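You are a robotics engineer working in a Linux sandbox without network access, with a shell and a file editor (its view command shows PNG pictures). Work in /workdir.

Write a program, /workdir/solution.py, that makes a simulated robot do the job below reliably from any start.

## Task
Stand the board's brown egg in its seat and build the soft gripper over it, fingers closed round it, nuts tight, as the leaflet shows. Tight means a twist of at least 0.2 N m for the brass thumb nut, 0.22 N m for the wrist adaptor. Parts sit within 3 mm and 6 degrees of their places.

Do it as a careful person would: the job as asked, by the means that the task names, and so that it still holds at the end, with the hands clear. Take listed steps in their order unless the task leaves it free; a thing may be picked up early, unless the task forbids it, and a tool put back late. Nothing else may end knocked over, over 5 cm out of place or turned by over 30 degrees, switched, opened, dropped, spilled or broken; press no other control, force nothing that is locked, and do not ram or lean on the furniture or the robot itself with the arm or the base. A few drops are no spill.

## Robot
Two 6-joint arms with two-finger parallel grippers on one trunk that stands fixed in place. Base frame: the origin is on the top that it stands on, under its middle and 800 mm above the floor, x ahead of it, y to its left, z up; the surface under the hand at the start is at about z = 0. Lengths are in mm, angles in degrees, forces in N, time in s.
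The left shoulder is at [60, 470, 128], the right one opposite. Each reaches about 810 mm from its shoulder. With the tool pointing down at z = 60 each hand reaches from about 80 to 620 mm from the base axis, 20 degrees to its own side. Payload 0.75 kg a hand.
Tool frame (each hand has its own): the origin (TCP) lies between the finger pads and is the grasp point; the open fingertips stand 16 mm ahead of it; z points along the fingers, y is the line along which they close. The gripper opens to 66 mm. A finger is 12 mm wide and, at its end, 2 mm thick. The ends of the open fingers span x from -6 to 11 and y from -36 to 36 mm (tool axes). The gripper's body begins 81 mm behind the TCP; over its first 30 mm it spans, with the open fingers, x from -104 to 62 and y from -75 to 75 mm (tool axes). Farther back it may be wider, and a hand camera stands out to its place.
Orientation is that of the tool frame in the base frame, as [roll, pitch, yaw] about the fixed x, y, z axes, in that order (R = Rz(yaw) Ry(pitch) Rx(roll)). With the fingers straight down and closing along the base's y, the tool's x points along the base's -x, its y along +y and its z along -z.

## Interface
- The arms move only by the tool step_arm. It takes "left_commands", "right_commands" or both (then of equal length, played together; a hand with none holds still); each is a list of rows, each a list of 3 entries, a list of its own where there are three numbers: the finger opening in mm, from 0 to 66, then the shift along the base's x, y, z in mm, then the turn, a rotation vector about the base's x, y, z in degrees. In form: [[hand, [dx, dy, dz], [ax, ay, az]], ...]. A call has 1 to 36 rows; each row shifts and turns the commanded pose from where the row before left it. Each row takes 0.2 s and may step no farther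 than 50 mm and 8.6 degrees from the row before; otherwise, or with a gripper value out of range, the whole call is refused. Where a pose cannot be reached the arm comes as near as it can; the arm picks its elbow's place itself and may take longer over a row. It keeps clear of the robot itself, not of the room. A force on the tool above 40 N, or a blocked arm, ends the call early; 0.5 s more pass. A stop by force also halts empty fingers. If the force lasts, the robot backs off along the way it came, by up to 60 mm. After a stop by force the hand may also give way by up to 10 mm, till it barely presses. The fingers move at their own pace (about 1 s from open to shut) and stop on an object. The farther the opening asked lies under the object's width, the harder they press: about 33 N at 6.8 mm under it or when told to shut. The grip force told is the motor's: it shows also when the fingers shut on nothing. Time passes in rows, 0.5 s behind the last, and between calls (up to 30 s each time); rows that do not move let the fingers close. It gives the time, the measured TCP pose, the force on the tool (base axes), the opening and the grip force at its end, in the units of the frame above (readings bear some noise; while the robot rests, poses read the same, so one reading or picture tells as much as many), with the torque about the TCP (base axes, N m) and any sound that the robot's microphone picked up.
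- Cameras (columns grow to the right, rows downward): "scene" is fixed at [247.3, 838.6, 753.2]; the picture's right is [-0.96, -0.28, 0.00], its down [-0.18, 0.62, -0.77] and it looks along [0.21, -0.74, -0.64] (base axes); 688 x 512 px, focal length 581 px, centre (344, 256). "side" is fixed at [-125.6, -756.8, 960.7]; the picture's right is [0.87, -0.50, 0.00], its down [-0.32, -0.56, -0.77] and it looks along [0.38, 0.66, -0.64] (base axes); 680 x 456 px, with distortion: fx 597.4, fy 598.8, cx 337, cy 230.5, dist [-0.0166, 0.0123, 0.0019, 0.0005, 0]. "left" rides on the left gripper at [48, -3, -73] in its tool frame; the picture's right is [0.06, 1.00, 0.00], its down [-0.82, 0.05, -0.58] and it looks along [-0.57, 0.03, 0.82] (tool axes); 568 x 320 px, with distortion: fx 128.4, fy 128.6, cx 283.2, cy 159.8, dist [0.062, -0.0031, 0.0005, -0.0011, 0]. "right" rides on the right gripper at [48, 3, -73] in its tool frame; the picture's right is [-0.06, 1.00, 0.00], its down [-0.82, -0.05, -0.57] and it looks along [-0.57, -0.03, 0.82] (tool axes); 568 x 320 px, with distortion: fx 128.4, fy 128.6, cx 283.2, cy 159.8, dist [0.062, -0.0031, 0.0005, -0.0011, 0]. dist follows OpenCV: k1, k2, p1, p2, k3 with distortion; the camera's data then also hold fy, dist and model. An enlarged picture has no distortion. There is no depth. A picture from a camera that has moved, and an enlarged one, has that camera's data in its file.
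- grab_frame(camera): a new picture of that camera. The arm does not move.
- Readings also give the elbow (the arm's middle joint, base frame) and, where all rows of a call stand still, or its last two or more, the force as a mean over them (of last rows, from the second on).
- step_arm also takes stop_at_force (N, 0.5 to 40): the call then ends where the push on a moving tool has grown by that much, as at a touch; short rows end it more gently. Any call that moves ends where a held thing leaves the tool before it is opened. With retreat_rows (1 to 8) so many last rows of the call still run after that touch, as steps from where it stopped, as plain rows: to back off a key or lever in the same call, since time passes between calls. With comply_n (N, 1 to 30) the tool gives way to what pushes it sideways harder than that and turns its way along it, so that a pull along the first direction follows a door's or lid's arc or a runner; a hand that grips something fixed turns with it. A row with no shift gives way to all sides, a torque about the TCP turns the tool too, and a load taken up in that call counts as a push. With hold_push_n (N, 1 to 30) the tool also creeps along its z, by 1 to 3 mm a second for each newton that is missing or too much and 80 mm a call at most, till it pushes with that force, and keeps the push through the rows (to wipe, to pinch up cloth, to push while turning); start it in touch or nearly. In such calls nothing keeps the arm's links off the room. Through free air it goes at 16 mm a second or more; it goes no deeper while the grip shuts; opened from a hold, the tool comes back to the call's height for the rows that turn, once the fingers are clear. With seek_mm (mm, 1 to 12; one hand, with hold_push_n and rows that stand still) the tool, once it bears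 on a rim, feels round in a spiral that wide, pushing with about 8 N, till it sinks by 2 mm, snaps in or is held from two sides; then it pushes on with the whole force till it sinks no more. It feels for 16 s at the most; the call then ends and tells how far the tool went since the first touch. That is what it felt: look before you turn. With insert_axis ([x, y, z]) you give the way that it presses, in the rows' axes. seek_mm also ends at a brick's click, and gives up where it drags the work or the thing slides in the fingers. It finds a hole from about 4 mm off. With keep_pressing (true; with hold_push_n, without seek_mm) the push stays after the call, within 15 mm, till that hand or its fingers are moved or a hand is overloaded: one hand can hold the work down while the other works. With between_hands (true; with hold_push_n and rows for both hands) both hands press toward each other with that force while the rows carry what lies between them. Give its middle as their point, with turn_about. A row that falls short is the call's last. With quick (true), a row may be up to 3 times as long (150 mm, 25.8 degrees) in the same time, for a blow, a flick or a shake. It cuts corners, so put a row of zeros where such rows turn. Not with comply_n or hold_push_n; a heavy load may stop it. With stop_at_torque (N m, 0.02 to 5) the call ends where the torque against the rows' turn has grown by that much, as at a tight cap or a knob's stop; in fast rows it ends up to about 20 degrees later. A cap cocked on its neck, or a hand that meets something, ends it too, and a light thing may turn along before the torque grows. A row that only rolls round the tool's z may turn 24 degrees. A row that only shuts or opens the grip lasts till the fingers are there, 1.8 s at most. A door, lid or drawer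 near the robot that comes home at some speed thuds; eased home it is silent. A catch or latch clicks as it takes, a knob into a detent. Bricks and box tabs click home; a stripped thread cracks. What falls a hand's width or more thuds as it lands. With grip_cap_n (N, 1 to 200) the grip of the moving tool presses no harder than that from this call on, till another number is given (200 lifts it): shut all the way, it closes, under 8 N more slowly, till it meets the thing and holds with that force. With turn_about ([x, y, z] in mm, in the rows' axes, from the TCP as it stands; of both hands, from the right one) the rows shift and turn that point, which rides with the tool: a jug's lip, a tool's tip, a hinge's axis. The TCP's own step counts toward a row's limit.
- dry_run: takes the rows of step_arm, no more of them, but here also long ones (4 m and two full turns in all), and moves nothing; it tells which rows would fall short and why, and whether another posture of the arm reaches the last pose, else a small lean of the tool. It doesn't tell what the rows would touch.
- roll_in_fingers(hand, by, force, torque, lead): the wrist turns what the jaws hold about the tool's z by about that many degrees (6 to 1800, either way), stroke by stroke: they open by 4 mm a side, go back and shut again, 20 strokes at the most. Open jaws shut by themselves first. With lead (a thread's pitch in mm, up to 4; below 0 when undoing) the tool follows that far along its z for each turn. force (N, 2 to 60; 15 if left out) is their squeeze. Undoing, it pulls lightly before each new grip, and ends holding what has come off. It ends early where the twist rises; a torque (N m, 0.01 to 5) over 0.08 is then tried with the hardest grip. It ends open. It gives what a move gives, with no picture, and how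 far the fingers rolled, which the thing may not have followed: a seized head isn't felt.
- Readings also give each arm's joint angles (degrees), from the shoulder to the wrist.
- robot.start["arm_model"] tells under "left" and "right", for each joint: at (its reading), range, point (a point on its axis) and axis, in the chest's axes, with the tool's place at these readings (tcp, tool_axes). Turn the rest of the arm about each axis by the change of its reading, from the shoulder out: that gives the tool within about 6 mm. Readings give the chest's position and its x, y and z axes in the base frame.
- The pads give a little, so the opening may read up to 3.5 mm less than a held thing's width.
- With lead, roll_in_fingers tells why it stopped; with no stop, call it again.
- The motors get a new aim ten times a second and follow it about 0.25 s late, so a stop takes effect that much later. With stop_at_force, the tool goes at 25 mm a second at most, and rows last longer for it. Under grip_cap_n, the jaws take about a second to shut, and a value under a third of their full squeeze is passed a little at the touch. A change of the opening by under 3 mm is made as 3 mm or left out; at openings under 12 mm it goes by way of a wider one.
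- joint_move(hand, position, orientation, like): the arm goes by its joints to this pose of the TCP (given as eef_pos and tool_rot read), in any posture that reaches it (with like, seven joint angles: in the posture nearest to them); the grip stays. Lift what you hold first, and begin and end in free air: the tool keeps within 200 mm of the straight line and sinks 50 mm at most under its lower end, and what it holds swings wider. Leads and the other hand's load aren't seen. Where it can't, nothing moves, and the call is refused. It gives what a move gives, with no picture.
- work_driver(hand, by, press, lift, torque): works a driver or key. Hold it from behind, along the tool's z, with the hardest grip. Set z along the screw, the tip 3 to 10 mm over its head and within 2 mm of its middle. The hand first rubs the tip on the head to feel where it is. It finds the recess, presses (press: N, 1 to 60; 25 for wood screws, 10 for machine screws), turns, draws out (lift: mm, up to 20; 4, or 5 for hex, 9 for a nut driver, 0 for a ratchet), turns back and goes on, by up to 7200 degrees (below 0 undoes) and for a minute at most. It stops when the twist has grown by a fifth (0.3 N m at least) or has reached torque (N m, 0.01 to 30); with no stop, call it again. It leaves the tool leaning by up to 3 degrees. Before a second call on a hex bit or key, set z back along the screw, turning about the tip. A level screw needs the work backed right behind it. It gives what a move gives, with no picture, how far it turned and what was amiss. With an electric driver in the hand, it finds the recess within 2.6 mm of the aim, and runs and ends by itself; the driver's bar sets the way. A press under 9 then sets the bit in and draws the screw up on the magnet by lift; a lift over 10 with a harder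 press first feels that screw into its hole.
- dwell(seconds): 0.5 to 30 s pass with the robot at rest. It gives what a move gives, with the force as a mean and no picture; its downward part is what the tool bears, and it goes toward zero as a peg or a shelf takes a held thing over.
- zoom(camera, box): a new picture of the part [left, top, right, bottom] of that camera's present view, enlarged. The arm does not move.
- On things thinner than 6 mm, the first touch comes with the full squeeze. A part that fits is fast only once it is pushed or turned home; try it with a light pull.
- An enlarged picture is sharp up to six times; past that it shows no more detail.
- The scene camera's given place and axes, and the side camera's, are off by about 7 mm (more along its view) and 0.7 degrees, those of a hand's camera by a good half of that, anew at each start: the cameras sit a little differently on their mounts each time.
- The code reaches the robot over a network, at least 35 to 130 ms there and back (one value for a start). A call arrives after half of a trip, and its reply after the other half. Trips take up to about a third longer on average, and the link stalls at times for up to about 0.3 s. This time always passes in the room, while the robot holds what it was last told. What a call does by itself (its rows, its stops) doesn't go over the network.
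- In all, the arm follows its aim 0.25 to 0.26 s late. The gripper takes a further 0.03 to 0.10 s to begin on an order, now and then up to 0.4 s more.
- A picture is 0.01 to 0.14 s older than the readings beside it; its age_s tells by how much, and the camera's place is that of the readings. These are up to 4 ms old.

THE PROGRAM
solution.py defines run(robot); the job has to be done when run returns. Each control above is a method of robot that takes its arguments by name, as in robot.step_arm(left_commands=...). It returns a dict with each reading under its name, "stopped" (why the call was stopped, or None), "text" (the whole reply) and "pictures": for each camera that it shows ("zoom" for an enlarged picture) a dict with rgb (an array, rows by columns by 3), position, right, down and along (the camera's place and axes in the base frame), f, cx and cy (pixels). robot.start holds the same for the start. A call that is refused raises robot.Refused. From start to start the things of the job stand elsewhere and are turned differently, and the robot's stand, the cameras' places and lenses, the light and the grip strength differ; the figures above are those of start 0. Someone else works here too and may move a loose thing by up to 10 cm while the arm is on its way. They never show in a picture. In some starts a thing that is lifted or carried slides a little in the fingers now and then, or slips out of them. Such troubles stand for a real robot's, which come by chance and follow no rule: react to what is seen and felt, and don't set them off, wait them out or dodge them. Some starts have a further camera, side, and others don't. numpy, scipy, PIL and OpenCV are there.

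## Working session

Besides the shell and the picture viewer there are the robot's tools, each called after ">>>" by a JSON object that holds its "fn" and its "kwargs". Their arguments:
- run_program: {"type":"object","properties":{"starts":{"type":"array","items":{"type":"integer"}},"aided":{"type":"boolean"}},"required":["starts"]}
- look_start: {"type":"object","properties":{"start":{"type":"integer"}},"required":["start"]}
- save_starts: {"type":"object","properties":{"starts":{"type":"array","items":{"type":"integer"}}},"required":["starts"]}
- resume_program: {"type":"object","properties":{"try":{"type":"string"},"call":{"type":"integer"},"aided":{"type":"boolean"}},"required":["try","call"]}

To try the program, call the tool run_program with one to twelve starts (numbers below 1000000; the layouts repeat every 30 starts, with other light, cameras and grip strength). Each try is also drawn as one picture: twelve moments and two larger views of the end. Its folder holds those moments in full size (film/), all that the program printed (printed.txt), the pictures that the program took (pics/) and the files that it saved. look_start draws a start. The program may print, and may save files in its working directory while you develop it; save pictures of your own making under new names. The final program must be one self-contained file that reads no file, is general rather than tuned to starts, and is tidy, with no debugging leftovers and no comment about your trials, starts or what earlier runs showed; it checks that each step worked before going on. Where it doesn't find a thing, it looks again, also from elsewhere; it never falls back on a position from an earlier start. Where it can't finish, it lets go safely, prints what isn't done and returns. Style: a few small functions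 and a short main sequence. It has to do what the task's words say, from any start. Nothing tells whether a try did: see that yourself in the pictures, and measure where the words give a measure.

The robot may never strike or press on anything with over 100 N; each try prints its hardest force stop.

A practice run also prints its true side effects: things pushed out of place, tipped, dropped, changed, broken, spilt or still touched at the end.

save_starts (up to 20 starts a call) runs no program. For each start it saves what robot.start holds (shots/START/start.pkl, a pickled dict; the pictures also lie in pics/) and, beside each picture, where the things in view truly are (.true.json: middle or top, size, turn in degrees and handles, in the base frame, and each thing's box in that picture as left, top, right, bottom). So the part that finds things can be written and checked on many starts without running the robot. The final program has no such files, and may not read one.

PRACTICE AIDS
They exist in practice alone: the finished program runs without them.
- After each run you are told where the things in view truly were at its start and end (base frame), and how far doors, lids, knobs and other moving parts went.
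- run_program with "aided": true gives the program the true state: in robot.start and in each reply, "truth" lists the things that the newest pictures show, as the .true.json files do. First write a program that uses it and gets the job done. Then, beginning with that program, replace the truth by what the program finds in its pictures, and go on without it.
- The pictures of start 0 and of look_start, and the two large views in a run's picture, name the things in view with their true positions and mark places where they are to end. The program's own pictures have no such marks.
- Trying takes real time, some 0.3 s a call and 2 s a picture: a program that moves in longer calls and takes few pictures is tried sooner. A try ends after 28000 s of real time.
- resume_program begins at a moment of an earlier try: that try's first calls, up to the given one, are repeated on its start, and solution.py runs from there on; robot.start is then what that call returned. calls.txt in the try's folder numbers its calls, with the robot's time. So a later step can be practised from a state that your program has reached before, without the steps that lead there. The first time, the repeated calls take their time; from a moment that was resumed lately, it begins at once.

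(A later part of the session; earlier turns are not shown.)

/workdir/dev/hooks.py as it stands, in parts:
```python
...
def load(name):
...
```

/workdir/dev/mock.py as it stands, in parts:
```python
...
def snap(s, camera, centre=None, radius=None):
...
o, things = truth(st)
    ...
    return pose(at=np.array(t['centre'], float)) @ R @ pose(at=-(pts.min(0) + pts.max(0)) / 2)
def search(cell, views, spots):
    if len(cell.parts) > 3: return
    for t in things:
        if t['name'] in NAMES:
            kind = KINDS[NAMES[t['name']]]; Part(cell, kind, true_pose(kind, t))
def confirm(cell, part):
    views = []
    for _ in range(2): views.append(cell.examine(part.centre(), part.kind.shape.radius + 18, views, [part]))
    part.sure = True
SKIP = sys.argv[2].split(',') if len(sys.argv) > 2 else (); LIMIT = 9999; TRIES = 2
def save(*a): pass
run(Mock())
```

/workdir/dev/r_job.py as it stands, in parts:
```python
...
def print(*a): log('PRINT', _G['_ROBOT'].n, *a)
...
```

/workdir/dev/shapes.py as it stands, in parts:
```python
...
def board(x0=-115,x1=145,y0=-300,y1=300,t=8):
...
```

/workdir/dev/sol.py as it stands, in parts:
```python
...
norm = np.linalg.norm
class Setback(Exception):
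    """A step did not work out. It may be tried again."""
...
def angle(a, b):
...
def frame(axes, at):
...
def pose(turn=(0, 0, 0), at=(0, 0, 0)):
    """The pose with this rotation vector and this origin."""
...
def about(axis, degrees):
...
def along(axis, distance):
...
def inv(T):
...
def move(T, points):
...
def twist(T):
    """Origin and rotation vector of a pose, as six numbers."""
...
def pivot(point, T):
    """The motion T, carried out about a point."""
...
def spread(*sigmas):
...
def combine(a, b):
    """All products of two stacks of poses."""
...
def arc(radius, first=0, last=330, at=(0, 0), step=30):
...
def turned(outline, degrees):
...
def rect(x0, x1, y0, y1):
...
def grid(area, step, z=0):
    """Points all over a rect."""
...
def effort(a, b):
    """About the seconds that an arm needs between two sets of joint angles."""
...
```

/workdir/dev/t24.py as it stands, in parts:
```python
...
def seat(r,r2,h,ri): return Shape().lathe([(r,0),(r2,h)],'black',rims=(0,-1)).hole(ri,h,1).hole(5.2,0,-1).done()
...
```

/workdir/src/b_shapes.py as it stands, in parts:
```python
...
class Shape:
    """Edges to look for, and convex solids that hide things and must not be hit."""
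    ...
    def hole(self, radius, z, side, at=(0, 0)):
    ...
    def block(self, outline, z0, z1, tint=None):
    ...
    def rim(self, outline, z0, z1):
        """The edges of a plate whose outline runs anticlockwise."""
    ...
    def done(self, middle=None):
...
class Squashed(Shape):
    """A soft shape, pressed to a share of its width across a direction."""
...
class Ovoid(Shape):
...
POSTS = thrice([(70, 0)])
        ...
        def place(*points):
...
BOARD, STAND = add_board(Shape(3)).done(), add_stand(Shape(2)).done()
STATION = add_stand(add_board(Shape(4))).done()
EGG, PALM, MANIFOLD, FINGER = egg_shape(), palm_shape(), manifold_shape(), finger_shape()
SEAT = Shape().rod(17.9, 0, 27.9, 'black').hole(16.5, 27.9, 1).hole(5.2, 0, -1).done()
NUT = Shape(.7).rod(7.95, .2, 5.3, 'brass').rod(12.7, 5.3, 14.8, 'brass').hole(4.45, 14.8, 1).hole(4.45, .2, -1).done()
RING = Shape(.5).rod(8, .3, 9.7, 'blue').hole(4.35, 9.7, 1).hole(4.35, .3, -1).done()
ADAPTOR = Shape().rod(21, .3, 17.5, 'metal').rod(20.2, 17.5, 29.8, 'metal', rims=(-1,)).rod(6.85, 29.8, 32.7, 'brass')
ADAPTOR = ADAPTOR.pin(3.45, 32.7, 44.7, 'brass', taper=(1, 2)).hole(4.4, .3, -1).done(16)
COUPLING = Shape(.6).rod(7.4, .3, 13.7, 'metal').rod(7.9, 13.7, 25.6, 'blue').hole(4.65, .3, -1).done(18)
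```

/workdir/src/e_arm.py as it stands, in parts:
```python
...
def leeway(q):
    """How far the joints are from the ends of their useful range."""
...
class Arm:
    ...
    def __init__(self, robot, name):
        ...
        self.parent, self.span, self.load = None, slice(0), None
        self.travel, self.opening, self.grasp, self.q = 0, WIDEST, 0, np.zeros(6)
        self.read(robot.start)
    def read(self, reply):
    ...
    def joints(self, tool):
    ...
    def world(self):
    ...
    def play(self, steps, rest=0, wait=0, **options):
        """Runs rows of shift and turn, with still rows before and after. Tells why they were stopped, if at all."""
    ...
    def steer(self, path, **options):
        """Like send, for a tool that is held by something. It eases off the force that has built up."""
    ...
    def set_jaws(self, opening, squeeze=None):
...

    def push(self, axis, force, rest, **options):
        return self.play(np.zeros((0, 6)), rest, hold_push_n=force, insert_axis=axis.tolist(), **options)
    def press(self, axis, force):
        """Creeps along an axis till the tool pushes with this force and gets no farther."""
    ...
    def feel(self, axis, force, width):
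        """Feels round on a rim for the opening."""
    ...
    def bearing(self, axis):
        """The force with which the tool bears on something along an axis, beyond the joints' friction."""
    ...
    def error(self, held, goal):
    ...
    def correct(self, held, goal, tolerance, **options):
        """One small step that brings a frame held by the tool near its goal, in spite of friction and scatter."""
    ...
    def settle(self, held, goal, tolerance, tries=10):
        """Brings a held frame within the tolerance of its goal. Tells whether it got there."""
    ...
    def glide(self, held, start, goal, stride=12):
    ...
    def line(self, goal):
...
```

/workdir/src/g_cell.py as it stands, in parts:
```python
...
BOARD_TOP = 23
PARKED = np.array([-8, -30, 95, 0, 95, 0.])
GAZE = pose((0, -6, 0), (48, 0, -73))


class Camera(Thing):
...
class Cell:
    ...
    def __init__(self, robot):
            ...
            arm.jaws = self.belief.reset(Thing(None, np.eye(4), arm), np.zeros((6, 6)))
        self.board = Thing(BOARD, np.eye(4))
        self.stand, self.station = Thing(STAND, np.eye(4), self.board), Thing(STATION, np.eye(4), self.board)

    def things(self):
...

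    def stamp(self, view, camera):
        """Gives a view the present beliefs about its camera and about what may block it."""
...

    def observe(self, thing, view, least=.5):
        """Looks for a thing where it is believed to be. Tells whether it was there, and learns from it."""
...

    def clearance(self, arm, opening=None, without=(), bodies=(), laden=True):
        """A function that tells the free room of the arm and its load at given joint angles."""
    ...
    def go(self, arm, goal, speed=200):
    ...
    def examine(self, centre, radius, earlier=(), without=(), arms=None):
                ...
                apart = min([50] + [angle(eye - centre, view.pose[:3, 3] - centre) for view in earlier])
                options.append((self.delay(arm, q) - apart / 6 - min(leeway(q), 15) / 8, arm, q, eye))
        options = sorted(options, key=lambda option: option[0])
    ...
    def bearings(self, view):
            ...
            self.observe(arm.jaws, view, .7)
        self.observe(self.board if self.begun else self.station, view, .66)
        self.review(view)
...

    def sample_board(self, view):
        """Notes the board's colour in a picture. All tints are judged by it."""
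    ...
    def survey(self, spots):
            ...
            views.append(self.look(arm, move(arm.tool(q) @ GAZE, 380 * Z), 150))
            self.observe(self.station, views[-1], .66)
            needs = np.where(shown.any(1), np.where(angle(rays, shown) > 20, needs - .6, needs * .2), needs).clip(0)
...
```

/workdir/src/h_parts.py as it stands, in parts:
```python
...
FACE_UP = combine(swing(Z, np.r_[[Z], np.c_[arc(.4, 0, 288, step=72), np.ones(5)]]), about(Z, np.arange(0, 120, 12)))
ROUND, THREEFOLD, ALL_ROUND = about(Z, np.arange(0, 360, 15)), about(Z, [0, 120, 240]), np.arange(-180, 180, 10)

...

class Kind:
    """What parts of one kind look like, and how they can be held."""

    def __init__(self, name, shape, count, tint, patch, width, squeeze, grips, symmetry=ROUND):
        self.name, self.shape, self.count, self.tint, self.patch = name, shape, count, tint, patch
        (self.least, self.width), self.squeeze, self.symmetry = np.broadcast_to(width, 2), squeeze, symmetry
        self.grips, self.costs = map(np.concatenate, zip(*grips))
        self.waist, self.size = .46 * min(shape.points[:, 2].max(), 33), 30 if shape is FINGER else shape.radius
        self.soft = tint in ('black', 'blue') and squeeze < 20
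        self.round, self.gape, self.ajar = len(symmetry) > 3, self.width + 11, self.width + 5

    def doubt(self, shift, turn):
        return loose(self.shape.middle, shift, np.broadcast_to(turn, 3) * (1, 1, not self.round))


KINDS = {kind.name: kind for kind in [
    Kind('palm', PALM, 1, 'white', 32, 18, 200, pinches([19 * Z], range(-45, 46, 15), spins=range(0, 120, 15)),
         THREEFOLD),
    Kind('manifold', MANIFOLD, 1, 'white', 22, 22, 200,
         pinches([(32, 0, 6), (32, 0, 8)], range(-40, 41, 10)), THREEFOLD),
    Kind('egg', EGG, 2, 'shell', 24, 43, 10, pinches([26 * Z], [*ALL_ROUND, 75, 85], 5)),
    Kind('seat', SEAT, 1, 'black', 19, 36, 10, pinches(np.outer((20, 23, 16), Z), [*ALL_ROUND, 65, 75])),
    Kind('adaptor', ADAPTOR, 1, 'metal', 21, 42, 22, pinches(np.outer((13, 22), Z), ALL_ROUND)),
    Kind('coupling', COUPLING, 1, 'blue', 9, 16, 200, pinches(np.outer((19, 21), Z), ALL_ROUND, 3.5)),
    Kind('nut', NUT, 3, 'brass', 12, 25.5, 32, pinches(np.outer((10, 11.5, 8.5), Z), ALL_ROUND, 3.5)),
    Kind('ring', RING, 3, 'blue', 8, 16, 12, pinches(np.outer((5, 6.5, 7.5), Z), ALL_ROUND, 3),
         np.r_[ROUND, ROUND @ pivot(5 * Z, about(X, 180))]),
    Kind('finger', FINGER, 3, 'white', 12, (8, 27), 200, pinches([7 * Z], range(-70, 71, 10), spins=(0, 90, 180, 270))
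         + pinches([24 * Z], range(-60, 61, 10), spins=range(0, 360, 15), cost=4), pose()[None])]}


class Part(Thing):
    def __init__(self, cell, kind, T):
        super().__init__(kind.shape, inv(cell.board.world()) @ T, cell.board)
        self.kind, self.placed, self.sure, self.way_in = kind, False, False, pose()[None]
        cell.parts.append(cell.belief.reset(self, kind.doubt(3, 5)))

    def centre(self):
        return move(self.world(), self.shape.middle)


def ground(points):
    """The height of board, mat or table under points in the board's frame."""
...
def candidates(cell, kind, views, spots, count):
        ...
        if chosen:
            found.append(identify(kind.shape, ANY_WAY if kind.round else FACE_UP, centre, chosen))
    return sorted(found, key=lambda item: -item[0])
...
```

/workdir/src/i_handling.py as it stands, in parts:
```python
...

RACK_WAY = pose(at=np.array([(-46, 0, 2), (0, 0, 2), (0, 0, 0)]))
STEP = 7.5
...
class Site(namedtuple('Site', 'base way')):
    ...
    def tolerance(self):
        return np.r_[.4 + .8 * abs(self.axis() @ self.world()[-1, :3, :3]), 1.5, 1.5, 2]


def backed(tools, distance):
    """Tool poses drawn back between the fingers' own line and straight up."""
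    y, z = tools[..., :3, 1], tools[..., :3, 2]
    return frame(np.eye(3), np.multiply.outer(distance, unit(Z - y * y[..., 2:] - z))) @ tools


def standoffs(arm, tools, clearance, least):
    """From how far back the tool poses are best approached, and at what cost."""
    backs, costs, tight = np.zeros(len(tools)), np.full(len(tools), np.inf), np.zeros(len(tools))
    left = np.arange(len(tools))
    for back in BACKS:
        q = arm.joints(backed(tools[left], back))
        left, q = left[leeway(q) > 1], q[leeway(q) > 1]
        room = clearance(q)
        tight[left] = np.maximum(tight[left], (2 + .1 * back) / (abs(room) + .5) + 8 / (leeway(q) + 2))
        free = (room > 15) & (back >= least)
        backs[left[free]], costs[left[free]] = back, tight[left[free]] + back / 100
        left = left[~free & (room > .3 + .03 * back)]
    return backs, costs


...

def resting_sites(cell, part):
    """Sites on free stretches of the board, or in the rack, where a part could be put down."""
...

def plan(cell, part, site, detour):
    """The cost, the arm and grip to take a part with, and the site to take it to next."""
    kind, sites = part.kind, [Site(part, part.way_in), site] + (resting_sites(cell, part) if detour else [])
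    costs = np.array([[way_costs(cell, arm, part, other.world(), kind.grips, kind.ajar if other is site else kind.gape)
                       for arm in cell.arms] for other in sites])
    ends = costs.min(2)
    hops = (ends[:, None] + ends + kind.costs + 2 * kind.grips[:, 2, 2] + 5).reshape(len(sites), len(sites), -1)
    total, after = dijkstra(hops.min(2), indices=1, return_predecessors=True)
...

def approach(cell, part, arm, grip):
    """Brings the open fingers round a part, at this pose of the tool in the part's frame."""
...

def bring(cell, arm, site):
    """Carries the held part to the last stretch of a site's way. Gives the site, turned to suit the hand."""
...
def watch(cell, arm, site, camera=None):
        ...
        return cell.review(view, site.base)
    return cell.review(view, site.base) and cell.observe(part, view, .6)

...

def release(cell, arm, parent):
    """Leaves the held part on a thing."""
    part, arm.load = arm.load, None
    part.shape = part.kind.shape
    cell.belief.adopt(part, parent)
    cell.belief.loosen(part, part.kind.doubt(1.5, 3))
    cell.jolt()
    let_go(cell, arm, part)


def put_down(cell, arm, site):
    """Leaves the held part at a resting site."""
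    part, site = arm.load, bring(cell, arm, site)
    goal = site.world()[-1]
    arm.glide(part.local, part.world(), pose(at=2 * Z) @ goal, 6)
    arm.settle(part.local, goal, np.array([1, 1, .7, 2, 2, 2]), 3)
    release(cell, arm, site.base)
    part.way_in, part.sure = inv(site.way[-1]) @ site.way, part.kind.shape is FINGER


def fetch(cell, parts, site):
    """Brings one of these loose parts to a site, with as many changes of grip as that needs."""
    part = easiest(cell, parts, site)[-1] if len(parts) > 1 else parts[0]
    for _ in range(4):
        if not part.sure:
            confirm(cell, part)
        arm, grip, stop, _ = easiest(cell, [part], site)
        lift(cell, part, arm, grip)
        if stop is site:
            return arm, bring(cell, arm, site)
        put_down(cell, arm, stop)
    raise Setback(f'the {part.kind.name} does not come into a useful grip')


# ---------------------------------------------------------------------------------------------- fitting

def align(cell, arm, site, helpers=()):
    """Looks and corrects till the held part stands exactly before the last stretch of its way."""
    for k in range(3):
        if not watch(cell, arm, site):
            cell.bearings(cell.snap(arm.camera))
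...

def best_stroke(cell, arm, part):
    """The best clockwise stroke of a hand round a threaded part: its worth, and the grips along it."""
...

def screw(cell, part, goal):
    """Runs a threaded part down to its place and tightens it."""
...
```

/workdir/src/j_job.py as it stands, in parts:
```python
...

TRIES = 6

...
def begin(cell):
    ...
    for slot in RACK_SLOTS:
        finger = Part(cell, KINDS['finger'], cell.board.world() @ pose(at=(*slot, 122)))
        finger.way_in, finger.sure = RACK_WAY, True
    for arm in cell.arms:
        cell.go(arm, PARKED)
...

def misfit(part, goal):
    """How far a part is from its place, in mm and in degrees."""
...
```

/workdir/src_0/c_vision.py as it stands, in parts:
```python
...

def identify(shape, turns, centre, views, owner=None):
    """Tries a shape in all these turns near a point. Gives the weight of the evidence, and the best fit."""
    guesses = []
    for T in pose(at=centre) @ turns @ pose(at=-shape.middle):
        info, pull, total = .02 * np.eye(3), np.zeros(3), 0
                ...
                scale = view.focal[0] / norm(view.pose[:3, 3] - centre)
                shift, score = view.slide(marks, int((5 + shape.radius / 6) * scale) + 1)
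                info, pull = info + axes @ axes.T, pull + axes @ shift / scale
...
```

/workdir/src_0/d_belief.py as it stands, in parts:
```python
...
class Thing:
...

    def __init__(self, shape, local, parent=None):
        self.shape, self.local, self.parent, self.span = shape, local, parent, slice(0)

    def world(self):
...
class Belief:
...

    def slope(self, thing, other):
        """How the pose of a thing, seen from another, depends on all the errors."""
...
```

View /workdir/pics/m.png

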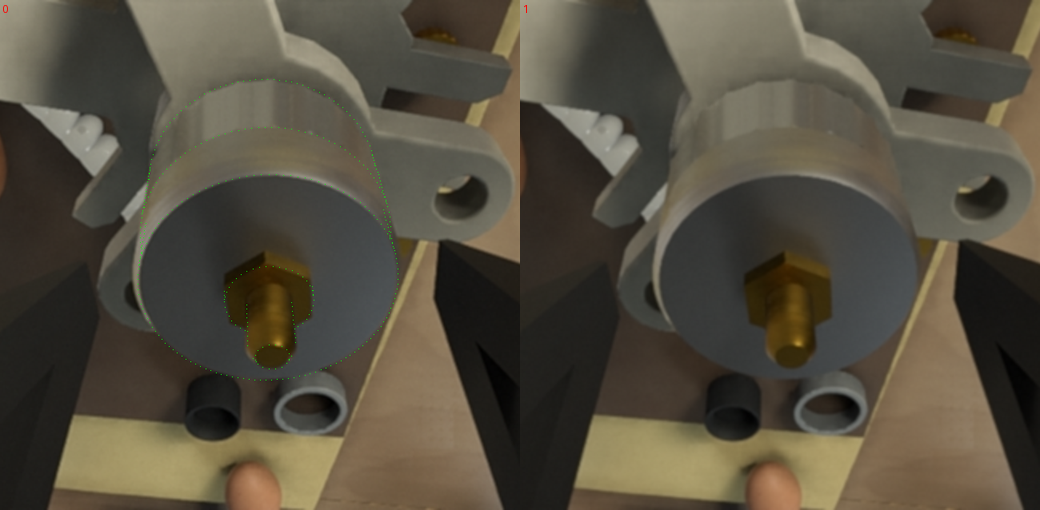

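```bash
cd /workdir; cp -r src src_1; python3 - <<'E'
import re
def sub(f, old, new, count=1):
    s = open('src/' + f).read()
    assert old in s, (f, old[:60])
    open('src/' + f, 'w').write(s.replace(old, new, count))
def between(f, first, last, new):
    s = open('src/' + f).read()
    i = s.index(first); j = s.index(last, i) if last else len(s)
    open('src/' + f, 'w').write(s[:i] + new + s[j:])

sub('b_shapes.py', "NUT = Shape(.7)", "SEAT_FOOT = Shape().block(arc(17.9), 0, 27.9).hole(5.2, 0, -1).done()\nNUT = Shape(.7)")
sub('c_vision.py', '''def identify(shape, turns, centre, views, owner=None):
    """Tries a shape in all these turns near a point. Gives the weight of the evidence, and the best fit."""
    guesses = []
    for T in pose(at=centre) @ turns @ pose(at=-shape.middle):''', '''def identify(shape, poses, centre, views, owner=None):
    """Tries a shape in all these poses about a point. Gives the weight of the evidence, and the best fit."""
    guesses = []
    for T in pose(at=centre) @ poses:''')
sub('c_vision.py', "int((5 + shape.radius / 6) * scale) + 1", "int(min(5 + shape.radius / 6, 19) * scale) + 1")
sub('d_belief.py', '''    def __init__(self, shape, local, parent=None):
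        self.shape, self.local, self.parent, self.span = shape, local, parent, slice(0)
''', '''    def __init__(self, shape, local, parent=None, sway=np.zeros(6)):
        self.shape, self.local, self.parent, self.sway, self.span = shape, local, parent, sway, slice(0)

    def drift(self, scale):
        """The doubt that a push of this size adds."""
        return spread(np.minimum(np.multiply(scale, self.sway), (60, 60, 1, 1, 1, 15)))
''')
sub('d_belief.py', '''    def slope(self, thing, other):''', '''    def jolt(self, thing, scale=1):
        """Allows for a thing, and for all that it stands on, having been pushed."""
        while isinstance(thing, Thing):
            thing = self.loosen(thing, thing.drift(scale)).parent

    def slope(self, thing, other):''')

sub('g_cell.py', "GAZE = pose((0, -6, 0), (48, 0, -73))\n", "GAZE = pose((0, -6, 0), (48, 0, -73))\nNUDGED, PUSHED, MOVED = (0, 3), (0, 4, 20), (0, 4, 20, 70)\n")
sub('g_cell.py', '''        self.board = Thing(BOARD, np.eye(4))
        self.stand, self.station = Thing(STAND, np.eye(4), self.board), Thing(STATION, np.eye(4), self.board)
''', '''        self.board = Thing(BOARD, np.eye(4), None, (.3, .3, .1, .01, .01, .06))
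        self.stand = Thing(STAND, np.eye(4), self.board, (.5, .5, .03, .03, .03, .4))
        self.station = Thing(STATION, np.eye(4), self.board)
        self.mishaps, self.chance = 0, np.random.default_rng(0)
''')
sub('g_cell.py', '''    def stamp(self, view, camera):''', '''    def whim(self, *shape):
        """Chance costs that grow with the setbacks, so that a step isn't tried the same way again."""
        return min(self.mishaps, 3) * self.chance.random(shape)

    def stamp(self, view, camera):''')
between('g_cell.py', "    def observe(self", "    def clearance(self", '''    def observe(self, thing, view, least=.5, pushes=(0,)):
        """Looks for a thing where it is believed to be, then as if it had had ever larger pushes, and learns from it.

        Tells whether it was there, or None if the view hardly shows that place.
        """
        camera, before = self.stamp(view, view.camera).camera, self.belief.cov.copy()
        if thing.shape is STATION:
            view.blockers = view.blockers[2:]
        seen = view.marks(thing.shape, thing.world(), thing).weights.sum()
        for k, push in enumerate(push for push in pushes if seen > np.clip(5 * push, 8, 100)):
            self.belief.jolt(thing, push)
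            doubt = self.belief.doubt(thing, camera)
            fit = track(thing.shape, thing.world(), doubt, view, thing)
            if fit.score - surprise(fit, doubt) / 300 > least + .03 * k and fit.seen > 8 and surprise(fit, doubt) < 40:
                self.belief.learn(thing, camera, fit)
                self.stamp(view, camera)
                return True
            self.belief.cov = before.copy()
        return None if seen <= max(8, .4 * view.marks(thing.shape, thing.world(), blocked=False).weights.sum()) else False

''')
sub('g_cell.py', "options.append((self.delay(arm, q) - apart / 6 - min(leeway(q), 15) / 8, arm, q, eye))",
    "cost = self.delay(arm, q) - apart / 6 - min(leeway(q), 15) / 8 + 2 * self.whim()\n                options.append((cost, arm, q, eye))")
between('g_cell.py', "        self.observe(self.board if self.begun", "    def sample_board", '''        self.observe(self.board if self.begun else self.station, view, .64, PUSHED)
        self.review(view)
        self.sample_board(view)

    def review(self, view, also=None, pushes=PUSHED):
        """Learns from a picture where the stand and the large parts on it are. Tells whether any was seen."""
        large = [part for part in self.parts if part.placed and part.shape in (PALM, MANIFOLD)]
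        things = dict.fromkeys(large + [self.stand] * self.begun + [also] * (also is not None))
        return any([self.observe(thing, view, .6, pushes) for thing in things])

    def regain(self):
        """Finds board and stand again from the fixed cameras, wherever they have got to."""
        for camera in self.fixed:
            self.observe(self.board, self.snap(camera), .62, MOVED)
        return any([self.review(self.snap(camera, move(self.stand.world(), 100 * Z), 190), pushes=MOVED)
                    for camera in self.fixed])

''')
sub('g_cell.py', "self.observe(self.station, views[-1], .66)", "self.observe(self.board if self.begun else self.station, views[-1], .66)")

between('h_parts.py', "class Kind:", "def ground", '''class Kind:
    """What parts of one kind look like, and how they can be held.

    They are spotted as patches of a tint. A token is what tells their two ends apart. A part that is less than
    caught mm from its place stays there when it is let go.
    """

    def __init__(self, name, shape, count, tint, patch, width, squeeze, grips, caught, symmetry=ROUND, poses=None,
                 token=None, soft=False):
        self.name, self.shape, self.count, self.tint, self.patch = name, shape, count, tint, patch
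        self.width, self.squeeze, self.caught, self.symmetry = width, squeeze, caught, symmetry
        self.token, self.soft, self.round, self.gape, self.ajar = token, soft, len(symmetry) > 3, width + 11, width + 5
        self.grips, self.costs = map(np.concatenate, zip(*grips))
        self.waist, self.size = .46 * min(shape.points[:, 2].max(), 33), 30 if shape is FINGER else shape.radius
        self.poses = (ANY_WAY if self.round else FACE_UP) @ pose(at=-shape.middle) if poses is None else poses

    def doubt(self, shift, turn):
        return loose(self.shape.middle, shift, np.broadcast_to(turn, 3) * (1, 1, not self.round))

    def girth(self, grip):
        """The width on which a grip closes."""
        if self.shape is not FINGER:
            return self.width
        return 8 if move(grip, PINCH)[2] > 16 else abs(grip[:2, 1]) @ (21.4, 27)


KINDS = {kind.name: kind for kind in [
    Kind('palm', PALM, 1, 'white', 32, 18, 200, pinches([19 * Z], range(-45, 46, 15), spins=range(0, 120, 15)), 10,
         THREEFOLD),
    Kind('manifold', MANIFOLD, 1, 'white', 22, 22, 200, pinches([(32, 0, 6), (32, 0, 8)], range(-40, 41, 10)), 7,
         THREEFOLD),
    Kind('egg', EGG, 2, 'shell', 24, 43, 14, pinches([26 * Z], [*ALL_ROUND, 75, 85], 5), 3, token=EGG),
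    Kind('seat', SEAT, 1, 'black', 19, 36, 10, pinches(np.outer((20, 23, 16), Z), [*ALL_ROUND, 65, 75]), 5,
         token=SEAT_FOOT, soft=True),
    Kind('adaptor', ADAPTOR, 1, 'metal', 21, 42, 22, pinches(np.outer((13, 22), Z), ALL_ROUND), 9.5),
    Kind('coupling', COUPLING, 1, 'blue', 9, 16, 200, pinches(np.outer((19, 21), Z), ALL_ROUND, 3.5), 7),
    Kind('nut', NUT, 3, 'brass', 12, 25.5, 32, pinches(np.outer((10, 11.5, 8.5), Z), ALL_ROUND, 3.5), 9.5),
    Kind('ring', RING, 3, 'blue', 8, 16, 12, pinches(np.outer((5, 6.5, 7.5), Z), ALL_ROUND, 3), 11,
         np.r_[ROUND, ROUND @ pivot(5 * Z, about(X, 180))], soft=True),
    Kind('finger', FINGER, 3, 'brass', 8, 27, 200, pinches([7 * Z], range(-70, 71, 10), spins=(0, 90, 180, 270))
         + pinches([24 * Z], range(-60, 61, 10), spins=range(0, 360, 15), cost=4), 14, pose()[None],
         FALLEN @ along(Z, -25), soft=True)]}


class Part(Thing):
    def __init__(self, cell, kind, T):
        super().__init__(kind.shape, inv(cell.board.world()) @ T, cell.board)
        self.kind, self.placed, self.sure = kind, False, False
        cell.parts.append(cell.belief.reset(self, kind.doubt(3, 5)))

    def centre(self):
        return move(self.world(), self.shape.middle)

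    def drift(self, scale):
        """A held part may slide or turn between the fingers. A fitted one has only a little play."""
        if not isinstance(self.parent, Arm):
            return self.kind.doubt(*scale * np.array((.1, .1) if self.placed else (.8, 1.5)))
        keep = np.diag([1, 1, 1, 1, 1, not self.kind.round]) * scale
        return keep @ loose(inv(self.local) @ pose(at=PINCH), (1.2, .2, 1.2), (2, 4, 2)) @ keep


''')
sub('h_parts.py', "ROUND, THREEFOLD, ALL_ROUND =", "FALLEN = combine(combine(about(Z, np.arange(0, 360, 15)), about(Y, [75, 90, 105])), about(Z, [0, 90, 180, 270]))\nROUND, THREEFOLD, ALL_ROUND =")
sub('h_parts.py', "identify(kind.shape, ANY_WAY if kind.round else FACE_UP, centre, chosen)", "identify(kind.shape, kind.poses, centre, chosen)")
between('h_parts.py', "def search(", None, '''def search(cell, views, spots):
    """Adds the parts that are still unaccounted for, as far as these views show them."""
    for kind in KINDS.values():
        missing = kind.count - sum(part.kind is kind for part in cell.parts)
        refuted, found = [place for other, place in cell.refuted if other is kind], []
        for evidence, fit, _ in candidates(cell, kind, views, spots, (missing + 3 + len(refuted[-3:])) * (missing > 0)):
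            centre = move(fit.pose, kind.shape.middle)
            found.append((evidence * .4 ** sum(norm(centre - place) < 12 for place in refuted), centre, fit.pose))
        for evidence, centre, T in sorted(found, key=lambda item: -item[0]):
            apart = all(norm(centre - part.centre()) > .6 * (kind.patch + part.kind.patch) for part in cell.parts)
            if missing and evidence > .8 and apart:
                Part(cell, kind, T)
                missing -= 1


def end_for_end(kind, T):
    return T @ pivot(kind.shape.middle, about(X, 180))


def endwise(part, views):
    """How much better the views agree with a part as it is believed to lie than with the same part end for end."""
    kind, total = part.kind, 0
    if kind.token is None:
        return np.inf
    for view in views:
        for sign, T in ((1, part.world()), (-1, end_for_end(kind, part.world()))):
            T = refine(kind.shape, T, kind.doubt(2, 2), [view], part).pose
            fit = refine(kind.token, T, kind.doubt(.3, .3), [view], part, (1.5, 1))
            total += sign * (fit.score - .5) * fit.seen
    return total


def strike_off(cell, part):
    cell.parts.remove(part)
    cell.refuted.append((part.kind, part.centre()))


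def confirm(cell, part):
    """Looks at a loose part closely from two sides, or more if its ends look alike. If it isn't there, it is struck off."""
    kind, T, centre, views = part.kind, part.world(), part.centre(), []
    strike_off(cell, part)
    for _ in range(2):
        views.append(cell.examine(centre, kind.size + 18, views))
    spots, rivals = spots_near(cell, centre, 15 + kind.patch, 2), [kind] + [
        other for other in KINDS.values() if other is not kind and other.tint == kind.tint == 'blue']
    found = [(item, rival) for rival in rivals for item in candidates(cell, rival, views, spots, 2)]
    found.append((identify(kind.shape, pose(at=-centre) @ np.array([T, end_for_end(kind, T)]), centre, views), kind))
    (_, fit, likeness), rival = max(found, key=lambda pair: pair[0][0])
    if rival is not kind or fit.score < .52 or likeness < .3:
        raise Setback(f'the {kind.name} is not where it was seen')
    cell.refuted.pop()
    part.parent, part.local = cell.board, inv(cell.board.world()) @ fit.pose
    cell.parts.append(cell.belief.reset(part, kind.doubt(1.5, 2.5)))
    while len(views) < 5 and abs(endwise(part, views)) < 8:
        views.append(cell.examine(centre, kind.size + 18, views, [part]))
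    if endwise(part, views) < 0:
        part.local = end_for_end(kind, part.local)
    cell.observe(part, views[-1])
    part.sure = True


''')

f = 'i_handling.py'
sub(f, "[(-46, 0, 2), (0, 0, 2), (0, 0, 0)]", "[(-46, 0, 3), (0, 0, 3), (0, 0, 0)]")
sub(f, '''        return np.r_[.4 + .8 * abs(self.axis() @ self.world()[-1, :3, :3]), 1.5, 1.5, 2]
''', '''        return np.r_[.4 + .8 * abs(self.axis() @ self.world()[-1, :3, :3]), 1.5, 1.5, 2]

    def matching(self, part):
        """The same site, turned as nearly like the part as its symmetry allows."""
        offsets = twist(inv(self.world()[-1] @ part.kind.symmetry) @ part.world())
        return Site(self.base, self.way @ part.kind.symmetry[norm(offsets[:, 3:], axis=1).argmin()])

    def gap(self, part):
        return move(self.matching(part).world()[-1], part.shape.middle) - part.centre()

    def shortfall(self, part):
        return self.gap(part) @ self.axis()

    def misfit(self, part):
        """How far a part is from this place, in mm and in degrees."""
        offset = inv(self.matching(part).world()[-1]) @ part.world()
        return norm(self.gap(part)), angle(offset[:3, 2], Z) if part.kind.round else norm(twist(offset)[3:])

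    def holds(self, part):
        """Whether a part has gone so far in that it stays."""
        aside = norm(np.cross(self.gap(part), self.axis()))
        return -9 < self.shortfall(part) < part.kind.caught and aside < 4 and self.misfit(part)[1] < 20
''')
between(f, "def resting_sites", "def plan(", '''def board_sites(cell, part, turns):
    """Sites on free stretches of the board, for a part in any of these turns."""
    spots = move(cell.board.world(), grid(rect(-95, 130, -270, 280), 15, 9))
    others = np.vstack([move(t.world(), t.shape.points) for t in cell.things() if t is not part])
    room = norm(spots[:, None, :2] - others[others[:, 2] > BOARD_TOP + 3, :2], axis=2).min(1) - part.kind.size
    room[cell.hidden(spots, spots.mean(0) + 9000 * Z, [part])] = -1
    turns = turns @ pose(at=-part.shape.middle)
    turns = along(Z, BOARD_TOP - move(turns, part.kind.shape.points)[..., 2].min(1)) @ turns
    worth, places = np.minimum(room, 60) - .03 * norm(spots - part.centre(), axis=1) - 99 * (room < 8), []
    while len(places) < len(turns) or len(places) < 5 * len(turns) and worth.max() > -30:
        best = spots[worth.argmax()]
        places += list(pose(at=best * (1, 1, 0)) @ turns)
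        worth[norm(spots - best, axis=1) < 110] = -999
    return [Site(cell.board, inv(cell.board.world()) @ along(Z, [12, 0]) @ T) for T in places]


def resting_sites(cell, part):
    """Sites where a part would lie still, to be taken up anew."""
    if part.kind.shape is FINGER:
        return rack_sites(cell, part)
    lying = about(Z, np.arange(0, 360, 45)) @ about(Y, 90)
    return board_sites(cell, part, np.r_[pose()[None], lying] if part.kind.round else about(Z, np.arange(0, 120, 20)))


def way_in(cell, part, site):
    """The poses that lead to where a part is: along its slot or pin if it is in one, in its own frame."""
    for other in [site] + rack_sites(cell, part) * (part.kind.shape is FINGER):
        way = other.world()[:, :3, 3]
        if norm(other.gap(part)) < min(norm(way[0] - way[-1]) + 15, 30):
            return inv(part.world()) @ pose(at=way - way[-1]) @ part.world()
    return pose()[None]


''')
sub(f, "kind, sites = part.kind, [Site(part, part.way_in), site] + (resting_sites(cell, part) if detour else [])",
    "kind = part.kind\n    sites = [Site(part, way_in(cell, part, site)), site] + (resting_sites(cell, part) if detour else [])")
sub(f, "    ends = costs.min(2)\n    hops = (ends[:, None] + ends + kind.costs + 2 * kind.grips[:, 2, 2] + 5).reshape(len(sites), len(sites), -1)",
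    "    ends, own = costs.min(2), kind.costs + 2 * kind.grips[:, 2, 2] + 5 + 2 * cell.whim(2, len(kind.grips))\n    hops = (ends[:, None] + ends + own).reshape(len(sites), len(sites), -1)")
between(f, "def approach(", "def bring(", '''def approach(cell, part, arm, grip, fast=False):
    """Brings the open fingers round a part, at this pose of the tool in the part's frame. A loose part must show."""
    back = reach(cell, arm, part, part.world(), grip[None], part.kind.gape)[0, 0, 0] or 50
    arm.opening = part.kind.gape
    cell.go(arm, arm.joints(backed(part.world() @ grip, back)))
    stops = [back] + [stop for stop in (45, 18) if stop < back - 15] + [0]
    for stop, after in zip(stops, stops[1:]):
        view = cell.look(arm, part.centre(), part.kind.size + 14)
        if cell.observe(part, view, .53, NUDGED) is False and not fast:
            raise Setback(f'the {part.kind.name} is not where it was')
        arm.glide(inv(grip), *backed(part.world() @ grip, [stop, after]) @ inv(grip))
    return back


def pinch(part, arm, grip):
    arm.settle(inv(grip), part.world(), np.array([1, 1, 1, 2, 2, 2]), 5)
    arm.set_jaws(0, part.kind.squeeze)
    arm.girth = part.kind.girth(grip)
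    if not arm.gripping() or arm.width > arm.girth + 2:
        raise Setback(f'the fingers missed the {part.kind.name}')


def pick(cell, part, arm, grip):
    """Takes hold of a part. Tells how far to draw back with it."""
    part.sure = False
    back = approach(cell, part, arm, grip)
    pinch(part, arm, grip)
    cell.belief.adopt(part, arm)
    part.local[1, 3] -= move(part.local, move(grip, PINCH))[1]
    arm.load, part.sure = cell.belief.reset(part, part.drift(1)), True
    return back


def draw_out(cell, arm, site, back=40):
    """Takes the held part out of where it lies."""
    part = arm.load
    way = part.world() @ way_in(cell, part, site)[::-1]
    for start, goal in zip(way, way[1:]):
        arm.glide(part.local, start, goal, 8)
    arm.glide(pose(), arm.world(), backed(arm.world(), back), 20)
    check_load(cell, arm)


def check_load(cell, arm, view=None):
    """Sees how the held part lies in the fingers. Soft parts are squashed between them."""
    part, kind = arm.load, arm.load.kind
    if kind.soft:
        share = (arm.width + .3 + min(kind.squeeze / 33, 1)) / arm.girth
        part.shape = Squashed(kind.shape, part.local[1, :3], np.clip(share, .7, 1))
    view = view or cell.snap(arm.camera, part.centre(), kind.size + 10)
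    if not arm.gripping() or cell.observe(part, view, .5, (.2, 2, 5)) is False and part.sure:
        part.sure = False
        raise Setback(f'the {kind.name} has slipped')


''')
sub(f, "    return cell.review(view, site.base) and cell.observe(part, view, .6)", "    return cell.review(view, site.base) and cell.observe(part, view, .62)")
between(f, "def release(", "def best_stroke(", '''def release(cell, arm, parent):
    """Leaves the held part on a thing."""
    part, arm.load = arm.load, None
    part.shape, part.sure = part.kind.shape, False
    cell.belief.adopt(part, parent)
    cell.belief.jolt(part, 2)
    let_go(cell, arm, part)


def put_down(cell, arm, site):
    """Leaves the held part at a resting site."""
    part, site = arm.load, bring(cell, arm, site)
    goal = site.world()[-1]
    arm.glide(part.local, part.world(), pose(at=2 * Z) @ goal, 6)
    arm.settle(part.local, goal, np.array([1, 1, .7, 2, 2, 2]), 3)
    release(cell, arm, site.base)
    part.sure = len(site.way) == len(RACK_WAY)


def fetch(cell, part, site):
    """Brings a part to a site, with as many changes of grip as that needs. Gives the arm, and the site as turned."""
    if site.holds(part):
        arm, grip, *_ = easiest(cell, [part], site.matching(part))
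        pick(cell, part, arm, grip)
        return arm, site.matching(part)
    for _ in range(4):
        arm, grip, stop, _ = easiest(cell, [part], site)
        draw_out(cell, arm, site, pick(cell, part, arm, grip))
        if stop is site:
            return arm, bring(cell, arm, site)
        put_down(cell, arm, stop)
        if not part.sure:
            confirm(cell, part)
    raise Setback(f'the {part.kind.name} does not come into a useful grip')


def unload(cell, arm, site):
    """Empties a hand after a setback. The part stays in its site if it is in, or else is put down."""
    part = arm.load
    arm.set_jaws(0)
    if not arm.gripping():
        arm.load = None
        return strike_off(cell, part)
    if site.holds(part):
        return release(cell, arm, site.base)
    draw_out(cell, arm, site)
    as_held = board_sites(cell, part, about(Z, np.arange(0, 360, 45)) @ frame(part.world()[:3, :3], 0 * Z))
    for sites in (resting_sites(cell, part) * part.sure, as_held):
        costs = [way_costs(cell, arm, part, other.world(), inv(part.local)[None], part.kind.gape).min() + cell.whim()
                 for other in sites]
        if np.isfinite(costs).any():
            return put_down(cell, arm, sites[np.argmin(costs)])
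    raise Setback(f'there is no room for the {part.kind.name}')


# ---------------------------------------------------------------------------------------------- fitting

def align(cell, arm, site, helpers=()):
    """Looks and corrects till the held part stands exactly before the last stretch of its way."""
    for k in range(3):
        if not watch(cell, arm, site):
            cell.bearings(cell.snap(arm.camera))
        for camera in helpers:
            watch(cell, arm, site, camera)
        if k and abs(arm.error(arm.load.local, site.world()[-2]) / site.tolerance()).max() < 1.3:
            return
        arm.settle(arm.load.local, site.world()[-2], site.tolerance())


def enter(arm, site, depth=5.5):
    """Feeds the held part forward, keeping it on its line. Tells whether it got that deep."""
    start, axis, aim = site.world()[-2], site.axis(), 0
    for _ in range(12):
        sunk = (arm.load.world() - start)[:3, 3] @ axis
        if sunk > depth:
            return True
        aim = min(max(aim, sunk) + 1.5, sunk + np.clip((4 - arm.bearing(axis)) / 2, -1, 3.5))
        arm.correct(arm.load.local, pose(at=aim * axis) @ start, site.tolerance())
    return False


def insert(cell, arm, site, forces=(3,)):
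    """Pushes the held part home along its way, feeling for the opening if it bears on a rim."""
    part = arm.load
    for _ in range(3):
        if not site.holds(part):
            align(cell, arm, site)
            if not enter(arm, site):
                arm.feel(site.axis(), 3, 3)
        for force in forces:
            arm.press(site.axis(), force + 2 * min(cell.mishaps, 3))
        arm.steer(arm.q[None])
        cell.belief.jolt(site.base)
        watch(cell, arm, site)
        if site.holds(part):
            return
        arm.glide(part.local, part.world(), site.world()[-2], 5)
    raise Setback(f'the {part.kind.name} does not go home')


def nestle(cell, arm, site):
    """Stands the egg in its seat."""
    align(cell, arm, site)
    for share in (.4, .7, 1):
        arm.correct(arm.load.local, site.world()[0] @ along(Z, -10 * share), site.tolerance())
    arm.press(-Z, 2)


def slide(cell, arm, site):
    """Slides a finger into its slot. The stand gives way to a push, so only the pictures tell how it goes."""
    part = arm.load
    for height in (0, .8, -.8, 1.5, -1.5):
        if not site.holds(part):
            mouth = Site(site.base, site.way @ along(Z, height))
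            align(cell, arm, mouth, cell.fixed)
            enter(arm, mouth, 7)
        left, stalls = site.shortfall(part), 0
        while stalls < 2:
            for stride in np.linspace(0, min(left + 1, 8), 3)[1:]:
                arm.steer(arm.line(site.world()[-1] @ along(X, left - stride))[2::2])
            cell.belief.jolt(site.base, 3)
            for camera in cell.fixed + [None]:
                watch(cell, arm, site, camera)
            before, left = left, site.shortfall(part)
            if left < 1:
                return
            stalls += before - left < stride / 3
        if left < 2.5:
            return
        arm.glide(part.local, part.world(), site.world()[-2], 5)
        cell.belief.jolt(site.base, 3)
    raise Setback('the finger does not go into its slot')


''')
between(f, "def screw(", None, '''def screw(cell, part):
    """Runs a threaded part down to its place and tightens it."""
    cell.belief.reset(part, spread(.3, .3, 1.5, 1, 1, 0))
    (_, grips), arm = max([(best_stroke(cell, arm, part), arm) for arm in cell.arms], key=lambda o: o[0][0])
    stroke, home = STEP * (len(grips) - 1), inv(cell.board.world()) @ part.world()
    k = standoffs(arm, part.world() @ grips, cell.clearance(arm, part.kind.gape), 50)[1].argmin()
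    approach(cell, part, arm, grips[k], fast=True)
    for _ in range(int(4500 / stroke)):
        arm.opening = part.kind.gape
        arm.steer(arm.joints(part.world() @ grips[:k + 1:2][::-1]), wait=1, rest=1, quick=True)
        view = cell.snap(arm.camera, part.centre(), 50)
        cell.review(view)
        cell.observe(part, view, .55)
        pinch(part, arm, grips[0])
        axis = part.world()
        held, k = inv(arm.world()) @ axis, len(grips) - 1
        axis[:2, 3] += np.clip((cell.board.world() @ home - axis)[:2, 3] / 3, -1, 1)
        for share in np.array_split(range(k), k // 13 + 1):
            if wind(arm, held, axis, STEP * len(share), stop_at_torque=.12) and tighten(arm, axis, .33):
                return let_go(cell, arm, part)
        part.local = part.local @ along(Z, -1.1 * stroke / 360)
        cell.belief.loosen(part, spread(.1, .1, .4, .2, .2, 0))
        cell.belief.jolt(part.parent, .6)
    raise Setback(f'the {part.kind.name} does not get tight')


''')
sub('e_arm.py', "self.travel, self.opening, self.grasp, self.q =", "self.travel, self.opening, self.girth, self.q =")
sub('e_arm.py', "    def push(self, axis", '''    def gripping(self):
        """Whether the jaws are still kept apart by what they closed on."""
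        return self.width > .7 * self.girth - 3

    def push(self, axis''')

f = 'j_job.py'
sub(f, "TRIES = 6", "TRIES = 8")
sub(f, '''        finger = Part(cell, KINDS['finger'], cell.board.world() @ pose(at=(*slot, 122)))
        finger.way_in, finger.sure = RACK_WAY, True
''', '''        Part(cell, KINDS['finger'], cell.board.world() @ pose(at=(*slot, 122))).sure = True
''')
between(f, "def misfit(", None, '''def choose(cell, kind, site):
    """The part to fit next: one that has got to the site already, or else the easiest."""
    parts = loose_parts(cell, kind)
    parts = [part for part in parts if norm(site.gap(part)) < 30] or parts
    part = easiest(cell, parts, site)[-1] if len(parts) > 1 else parts[0]
    if not part.sure:
        confirm(cell, part)
    return part


def assume_in(cell, part, site):
    """Takes a part to be on the line of its site, as far in as it was felt to go."""
    T = pose(at=-max(site.shortfall(part), 0) * site.axis()) @ site.world()[-1]
    part.parent, part.local, part.sure = site.base, inv(site.base.world()) @ T, False
    cell.belief.reset(part, part.kind.doubt(1.5, 2.5))


def inspect(cell, part, site):
    """Makes sure, from several sides if need be, that a part sits in its place."""
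    arm, views, seen = max(cell.arms, key=lambda arm: effort(arm.q, PARKED)), [], []
    for _ in range(4):
        centre, radius = part.centre(), part.kind.size + 25
        views.append(cell.examine(centre, radius, views, [part]) if views else cell.look(arm, centre, radius))
        cell.review(views[-1], site.base)
        if cell.observe(part, views[-1], .57, NUDGED):
            seen.append(views[-1])
            allowed = (1.2, 3) if len(views) < 2 else (2, 4.5) if cell.mishaps < 2 else (2.7, 5.5)
            if np.less(site.misfit(part), allowed).all() and endwise(part, seen) > 5:
                return
    raise Setback(f'the {part.kind.name} does not sit right')


def recover(cell, site):
    """Leaves both hands empty and clear after a setback, and finds board and stand again."""
    cell.regain()
    for arm in cell.arms:
        if arm.load is not None:
            unload(cell, arm, site)
        elif cell.clearance(arm)(arm.q) < 10:
            arm.set_jaws(max(arm.width + 8, arm.opening))
            arm.glide(pose(), arm.world(), backed(arm.world(), 45), 10)


def fit(cell, name, base, way, skill, finish=None, **options):
    """Fits one part and checks it. A threaded part is set on by the skill, and then finished."""
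    site = Site(base, way)
    for cell.mishaps in range(TRIES):
        try:
            if cell.mishaps:
                recover(cell, site)
            part = choose(cell, KINDS[name], site)
            if not (finish and site.holds(part)):
                arm, turned_site = fetch(cell, part, site)
                skill(cell, arm, turned_site, **options)
                release(cell, arm, base)
            assume_in(cell, part, site)
            if finish:
                finish(cell, part)
            inspect(cell, part, site)
            part.placed = True
            return part
        except Setback as trouble:
            print(f'Once more: {trouble}.')
    recover(cell, site)
    raise Setback(f'the {name} is not fitted')


def build(cell):
    stand = cell.stand
    fit(cell, 'seat', stand, along(Z, [25, 12]), insert)
    fit(cell, 'egg', stand, along(Z, [38, 31.7]), nestle)
    palm = fit(cell, 'palm', stand, along(Z, [177, 152]), insert)
    for post in POSTS:
        fit(cell, 'nut', stand, pose(at=(*post, 0)) @ along(Z, [177, 160]), insert, screw, forces=[2])
    slot = pose(at=np.array([(90, 0, 8.7), (69, 0, 8.7), (40, 0, 8.7)]))
    fingers = [fit(cell, 'finger', palm, about(Z, bearing) @ slot, slide) for bearing in (180, 60, -60)]
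    for finger in fingers:
        fit(cell, 'ring', finger, along(Z, [38, 16]), insert, forces=[7, 15])
    fit(cell, 'manifold', palm, about(Z, 60) @ along(Z, [61, 32.5]), insert, forces=[4, 12])
    adaptor = fit(cell, 'adaptor', palm, along(Z, [61, 44.5]), insert, screw, forces=[2])
    fit(cell, 'coupling', adaptor, along(Z, [48, 33]), insert, forces=[7, 16])


def run(robot):
    cell = Cell(robot)
    try:
        begin(cell)
        build(cell)
    except Setback as trouble:
        print(f'Not finished: {trouble}, and the leaflet\\'s later steps are not done.')
    for arm in cell.arms:
        cell.go(arm, PARKED)
''')
E
python3 build.py; cat dev/mock.py
```

```text
"""python3 mock.py START : runs /workdir/solution.py's logic against a perfect robot, with vision stubbed."""
import sys, os, pickle, json
st = int(sys.argv[1]); os.makedirs('/tmp/mock%d' % st, exist_ok=True); os.chdir('/tmp/mock%d' % st)
if os.path.exists('log.txt'): os.remove('log.txt')
sys.path.insert(0, '/workdir/dev')
exec(open('/workdir/solution.py').read())
from truth import truth
class Mock:
    class Refused(Exception): pass
    def __init__(s):
        s.start = pickle.load(open('/workdir/shots/%d/start.pkl' % (st % 30), 'rb')); s.r = {k: v for k, v in s.start.items() if k != 'pictures'}; s.turned = 0; s.cmd = {}
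    def sag(s, arm, q):
        _, fore, tool = links(arm.shoulder, arm.side, q + .01 * np.eye(7, 6, -1)); h = .05 * fore[..., 2, 3] + .145 * move(tool, -96 * Z)[..., 2]
        return (h[1:] - h[0]) / .01 / STIFFNESS
    def step_arm(s, **k):
        name = 'left' if 'left_commands' in k else 'right'; rows = k[name + '_commands']; arm = [a for a in CELL.arms if a.name == name][0]
        assert 1 <= len(rows) <= 36; json.dumps(k)
        lim = 3 if k.get('quick') else 1
        T = s.cmd.setdefault(name, links(arm.shoulder, arm.side, arm.q + s.sag(arm, arm.q))[2]); r = s.r = dict(s.r, stopped=None, text='')
        for o, d, a in rows:
            assert 0 <= o <= 66 and norm(d) <= 50 * lim and norm(a) <= 8.6 * lim, (o, d, a)
            T[:3, 3] += d; T[:3, :3] = pose(a)[:3, :3] @ T[:3, :3]
            if 'stop_at_torque' in k: s.turned += norm(a)
        r['time'] += .2 * len(rows) + .6; r[name + '_wrist_torque'] = [0, 0, .4 * (s.turned > 2200)]; r[name + '_wrist_force'] = [0, 0, 0]
        if 'stop_at_torque' in k and s.turned > 2200: r['stopped'] = 'torque'
        if 'hold_push_n' in k and arm.load is not None:
            ax = np.array(k['insert_axis']); T[:3, 3] += ax * ((GOAL - arm.load.world())[:3, 3] @ ax); s.turned = 0
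        q = joint_angles(arm.shoulder, arm.side, T); P = links(arm.shoulder, arm.side, q - s.sag(arm, q))[2]
        if o < 1:
            near = arm.load or min(CELL.parts, key=lambda p: norm(p.centre() - move(arm.world(), PINCH))); o = near.kind.width - 1
        r[name + '_grip_width'] = o; r[name + '_eef_pos'] = P[:3, 3]; r[name + '_tool_rot'] = Rotation.from_matrix(P[:3, :3]).as_euler('xyz', degrees=True)
        return r
    def zoom(s, **k): s.r = dict(s.r, time=s.r['time'] + .3); return s.r
def snap(s, camera, centre=None, radius=None):
    if centre is not None: camera.box(centre, radius)
    s.robot.zoom(); import copy
    return s.stamp(copy.copy(camera.first), camera)
Cell.snap = snap; Cell.observe = lambda *a: True; Cell.sample_board = lambda *a: None
FRICTION = FRICTION * 1e-3
NAMES = {'egg seat': 'seat', 'test egg': 'egg', 'gripper palm': 'palm', 'seal ring': 'ring', 'air manifold': 'manifold', 'brass thumb nut': 'nut', 'wrist adaptor': 'adaptor', 'inlet coupling': 'coupling'}
o, things = truth(st)
def find_station(s):
    s.board.local = pose(at=o + 23 * Z)
    for t in (s.board, s.stand, s.station): s.belief.reset(t, spread(1, 1, 1, .1, .1, .1))
Cell.find_station = find_station
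def true_pose(kind, t):
    return about(Z, t['yaw'])[:3, :3], t
def true_pose(kind, t):
    tilt = t.get('tilt', 0)
    R = about(Z, t['yaw']) @ about(Y, tilt)
    pts = kind.shape.points
    return pose(at=np.array(t['centre'], float)) @ R @ pose(at=-(pts.min(0) + pts.max(0)) / 2)
def search(cell, views, spots):
    if len(cell.parts) > 3: return
    for t in things:
        if t['name'] in NAMES:
            kind = KINDS[NAMES[t['name']]]; Part(cell, kind, true_pose(kind, t))
def confirm(cell, part):
    views = []
    for _ in range(2): views.append(cell.examine(part.centre(), part.kind.shape.radius + 18, views, [part]))
    part.sure = True
SKIP = sys.argv[2].split(',') if len(sys.argv) > 2 else (); LIMIT = 9999; TRIES = 2
def save(*a): pass
run(Mock())
```

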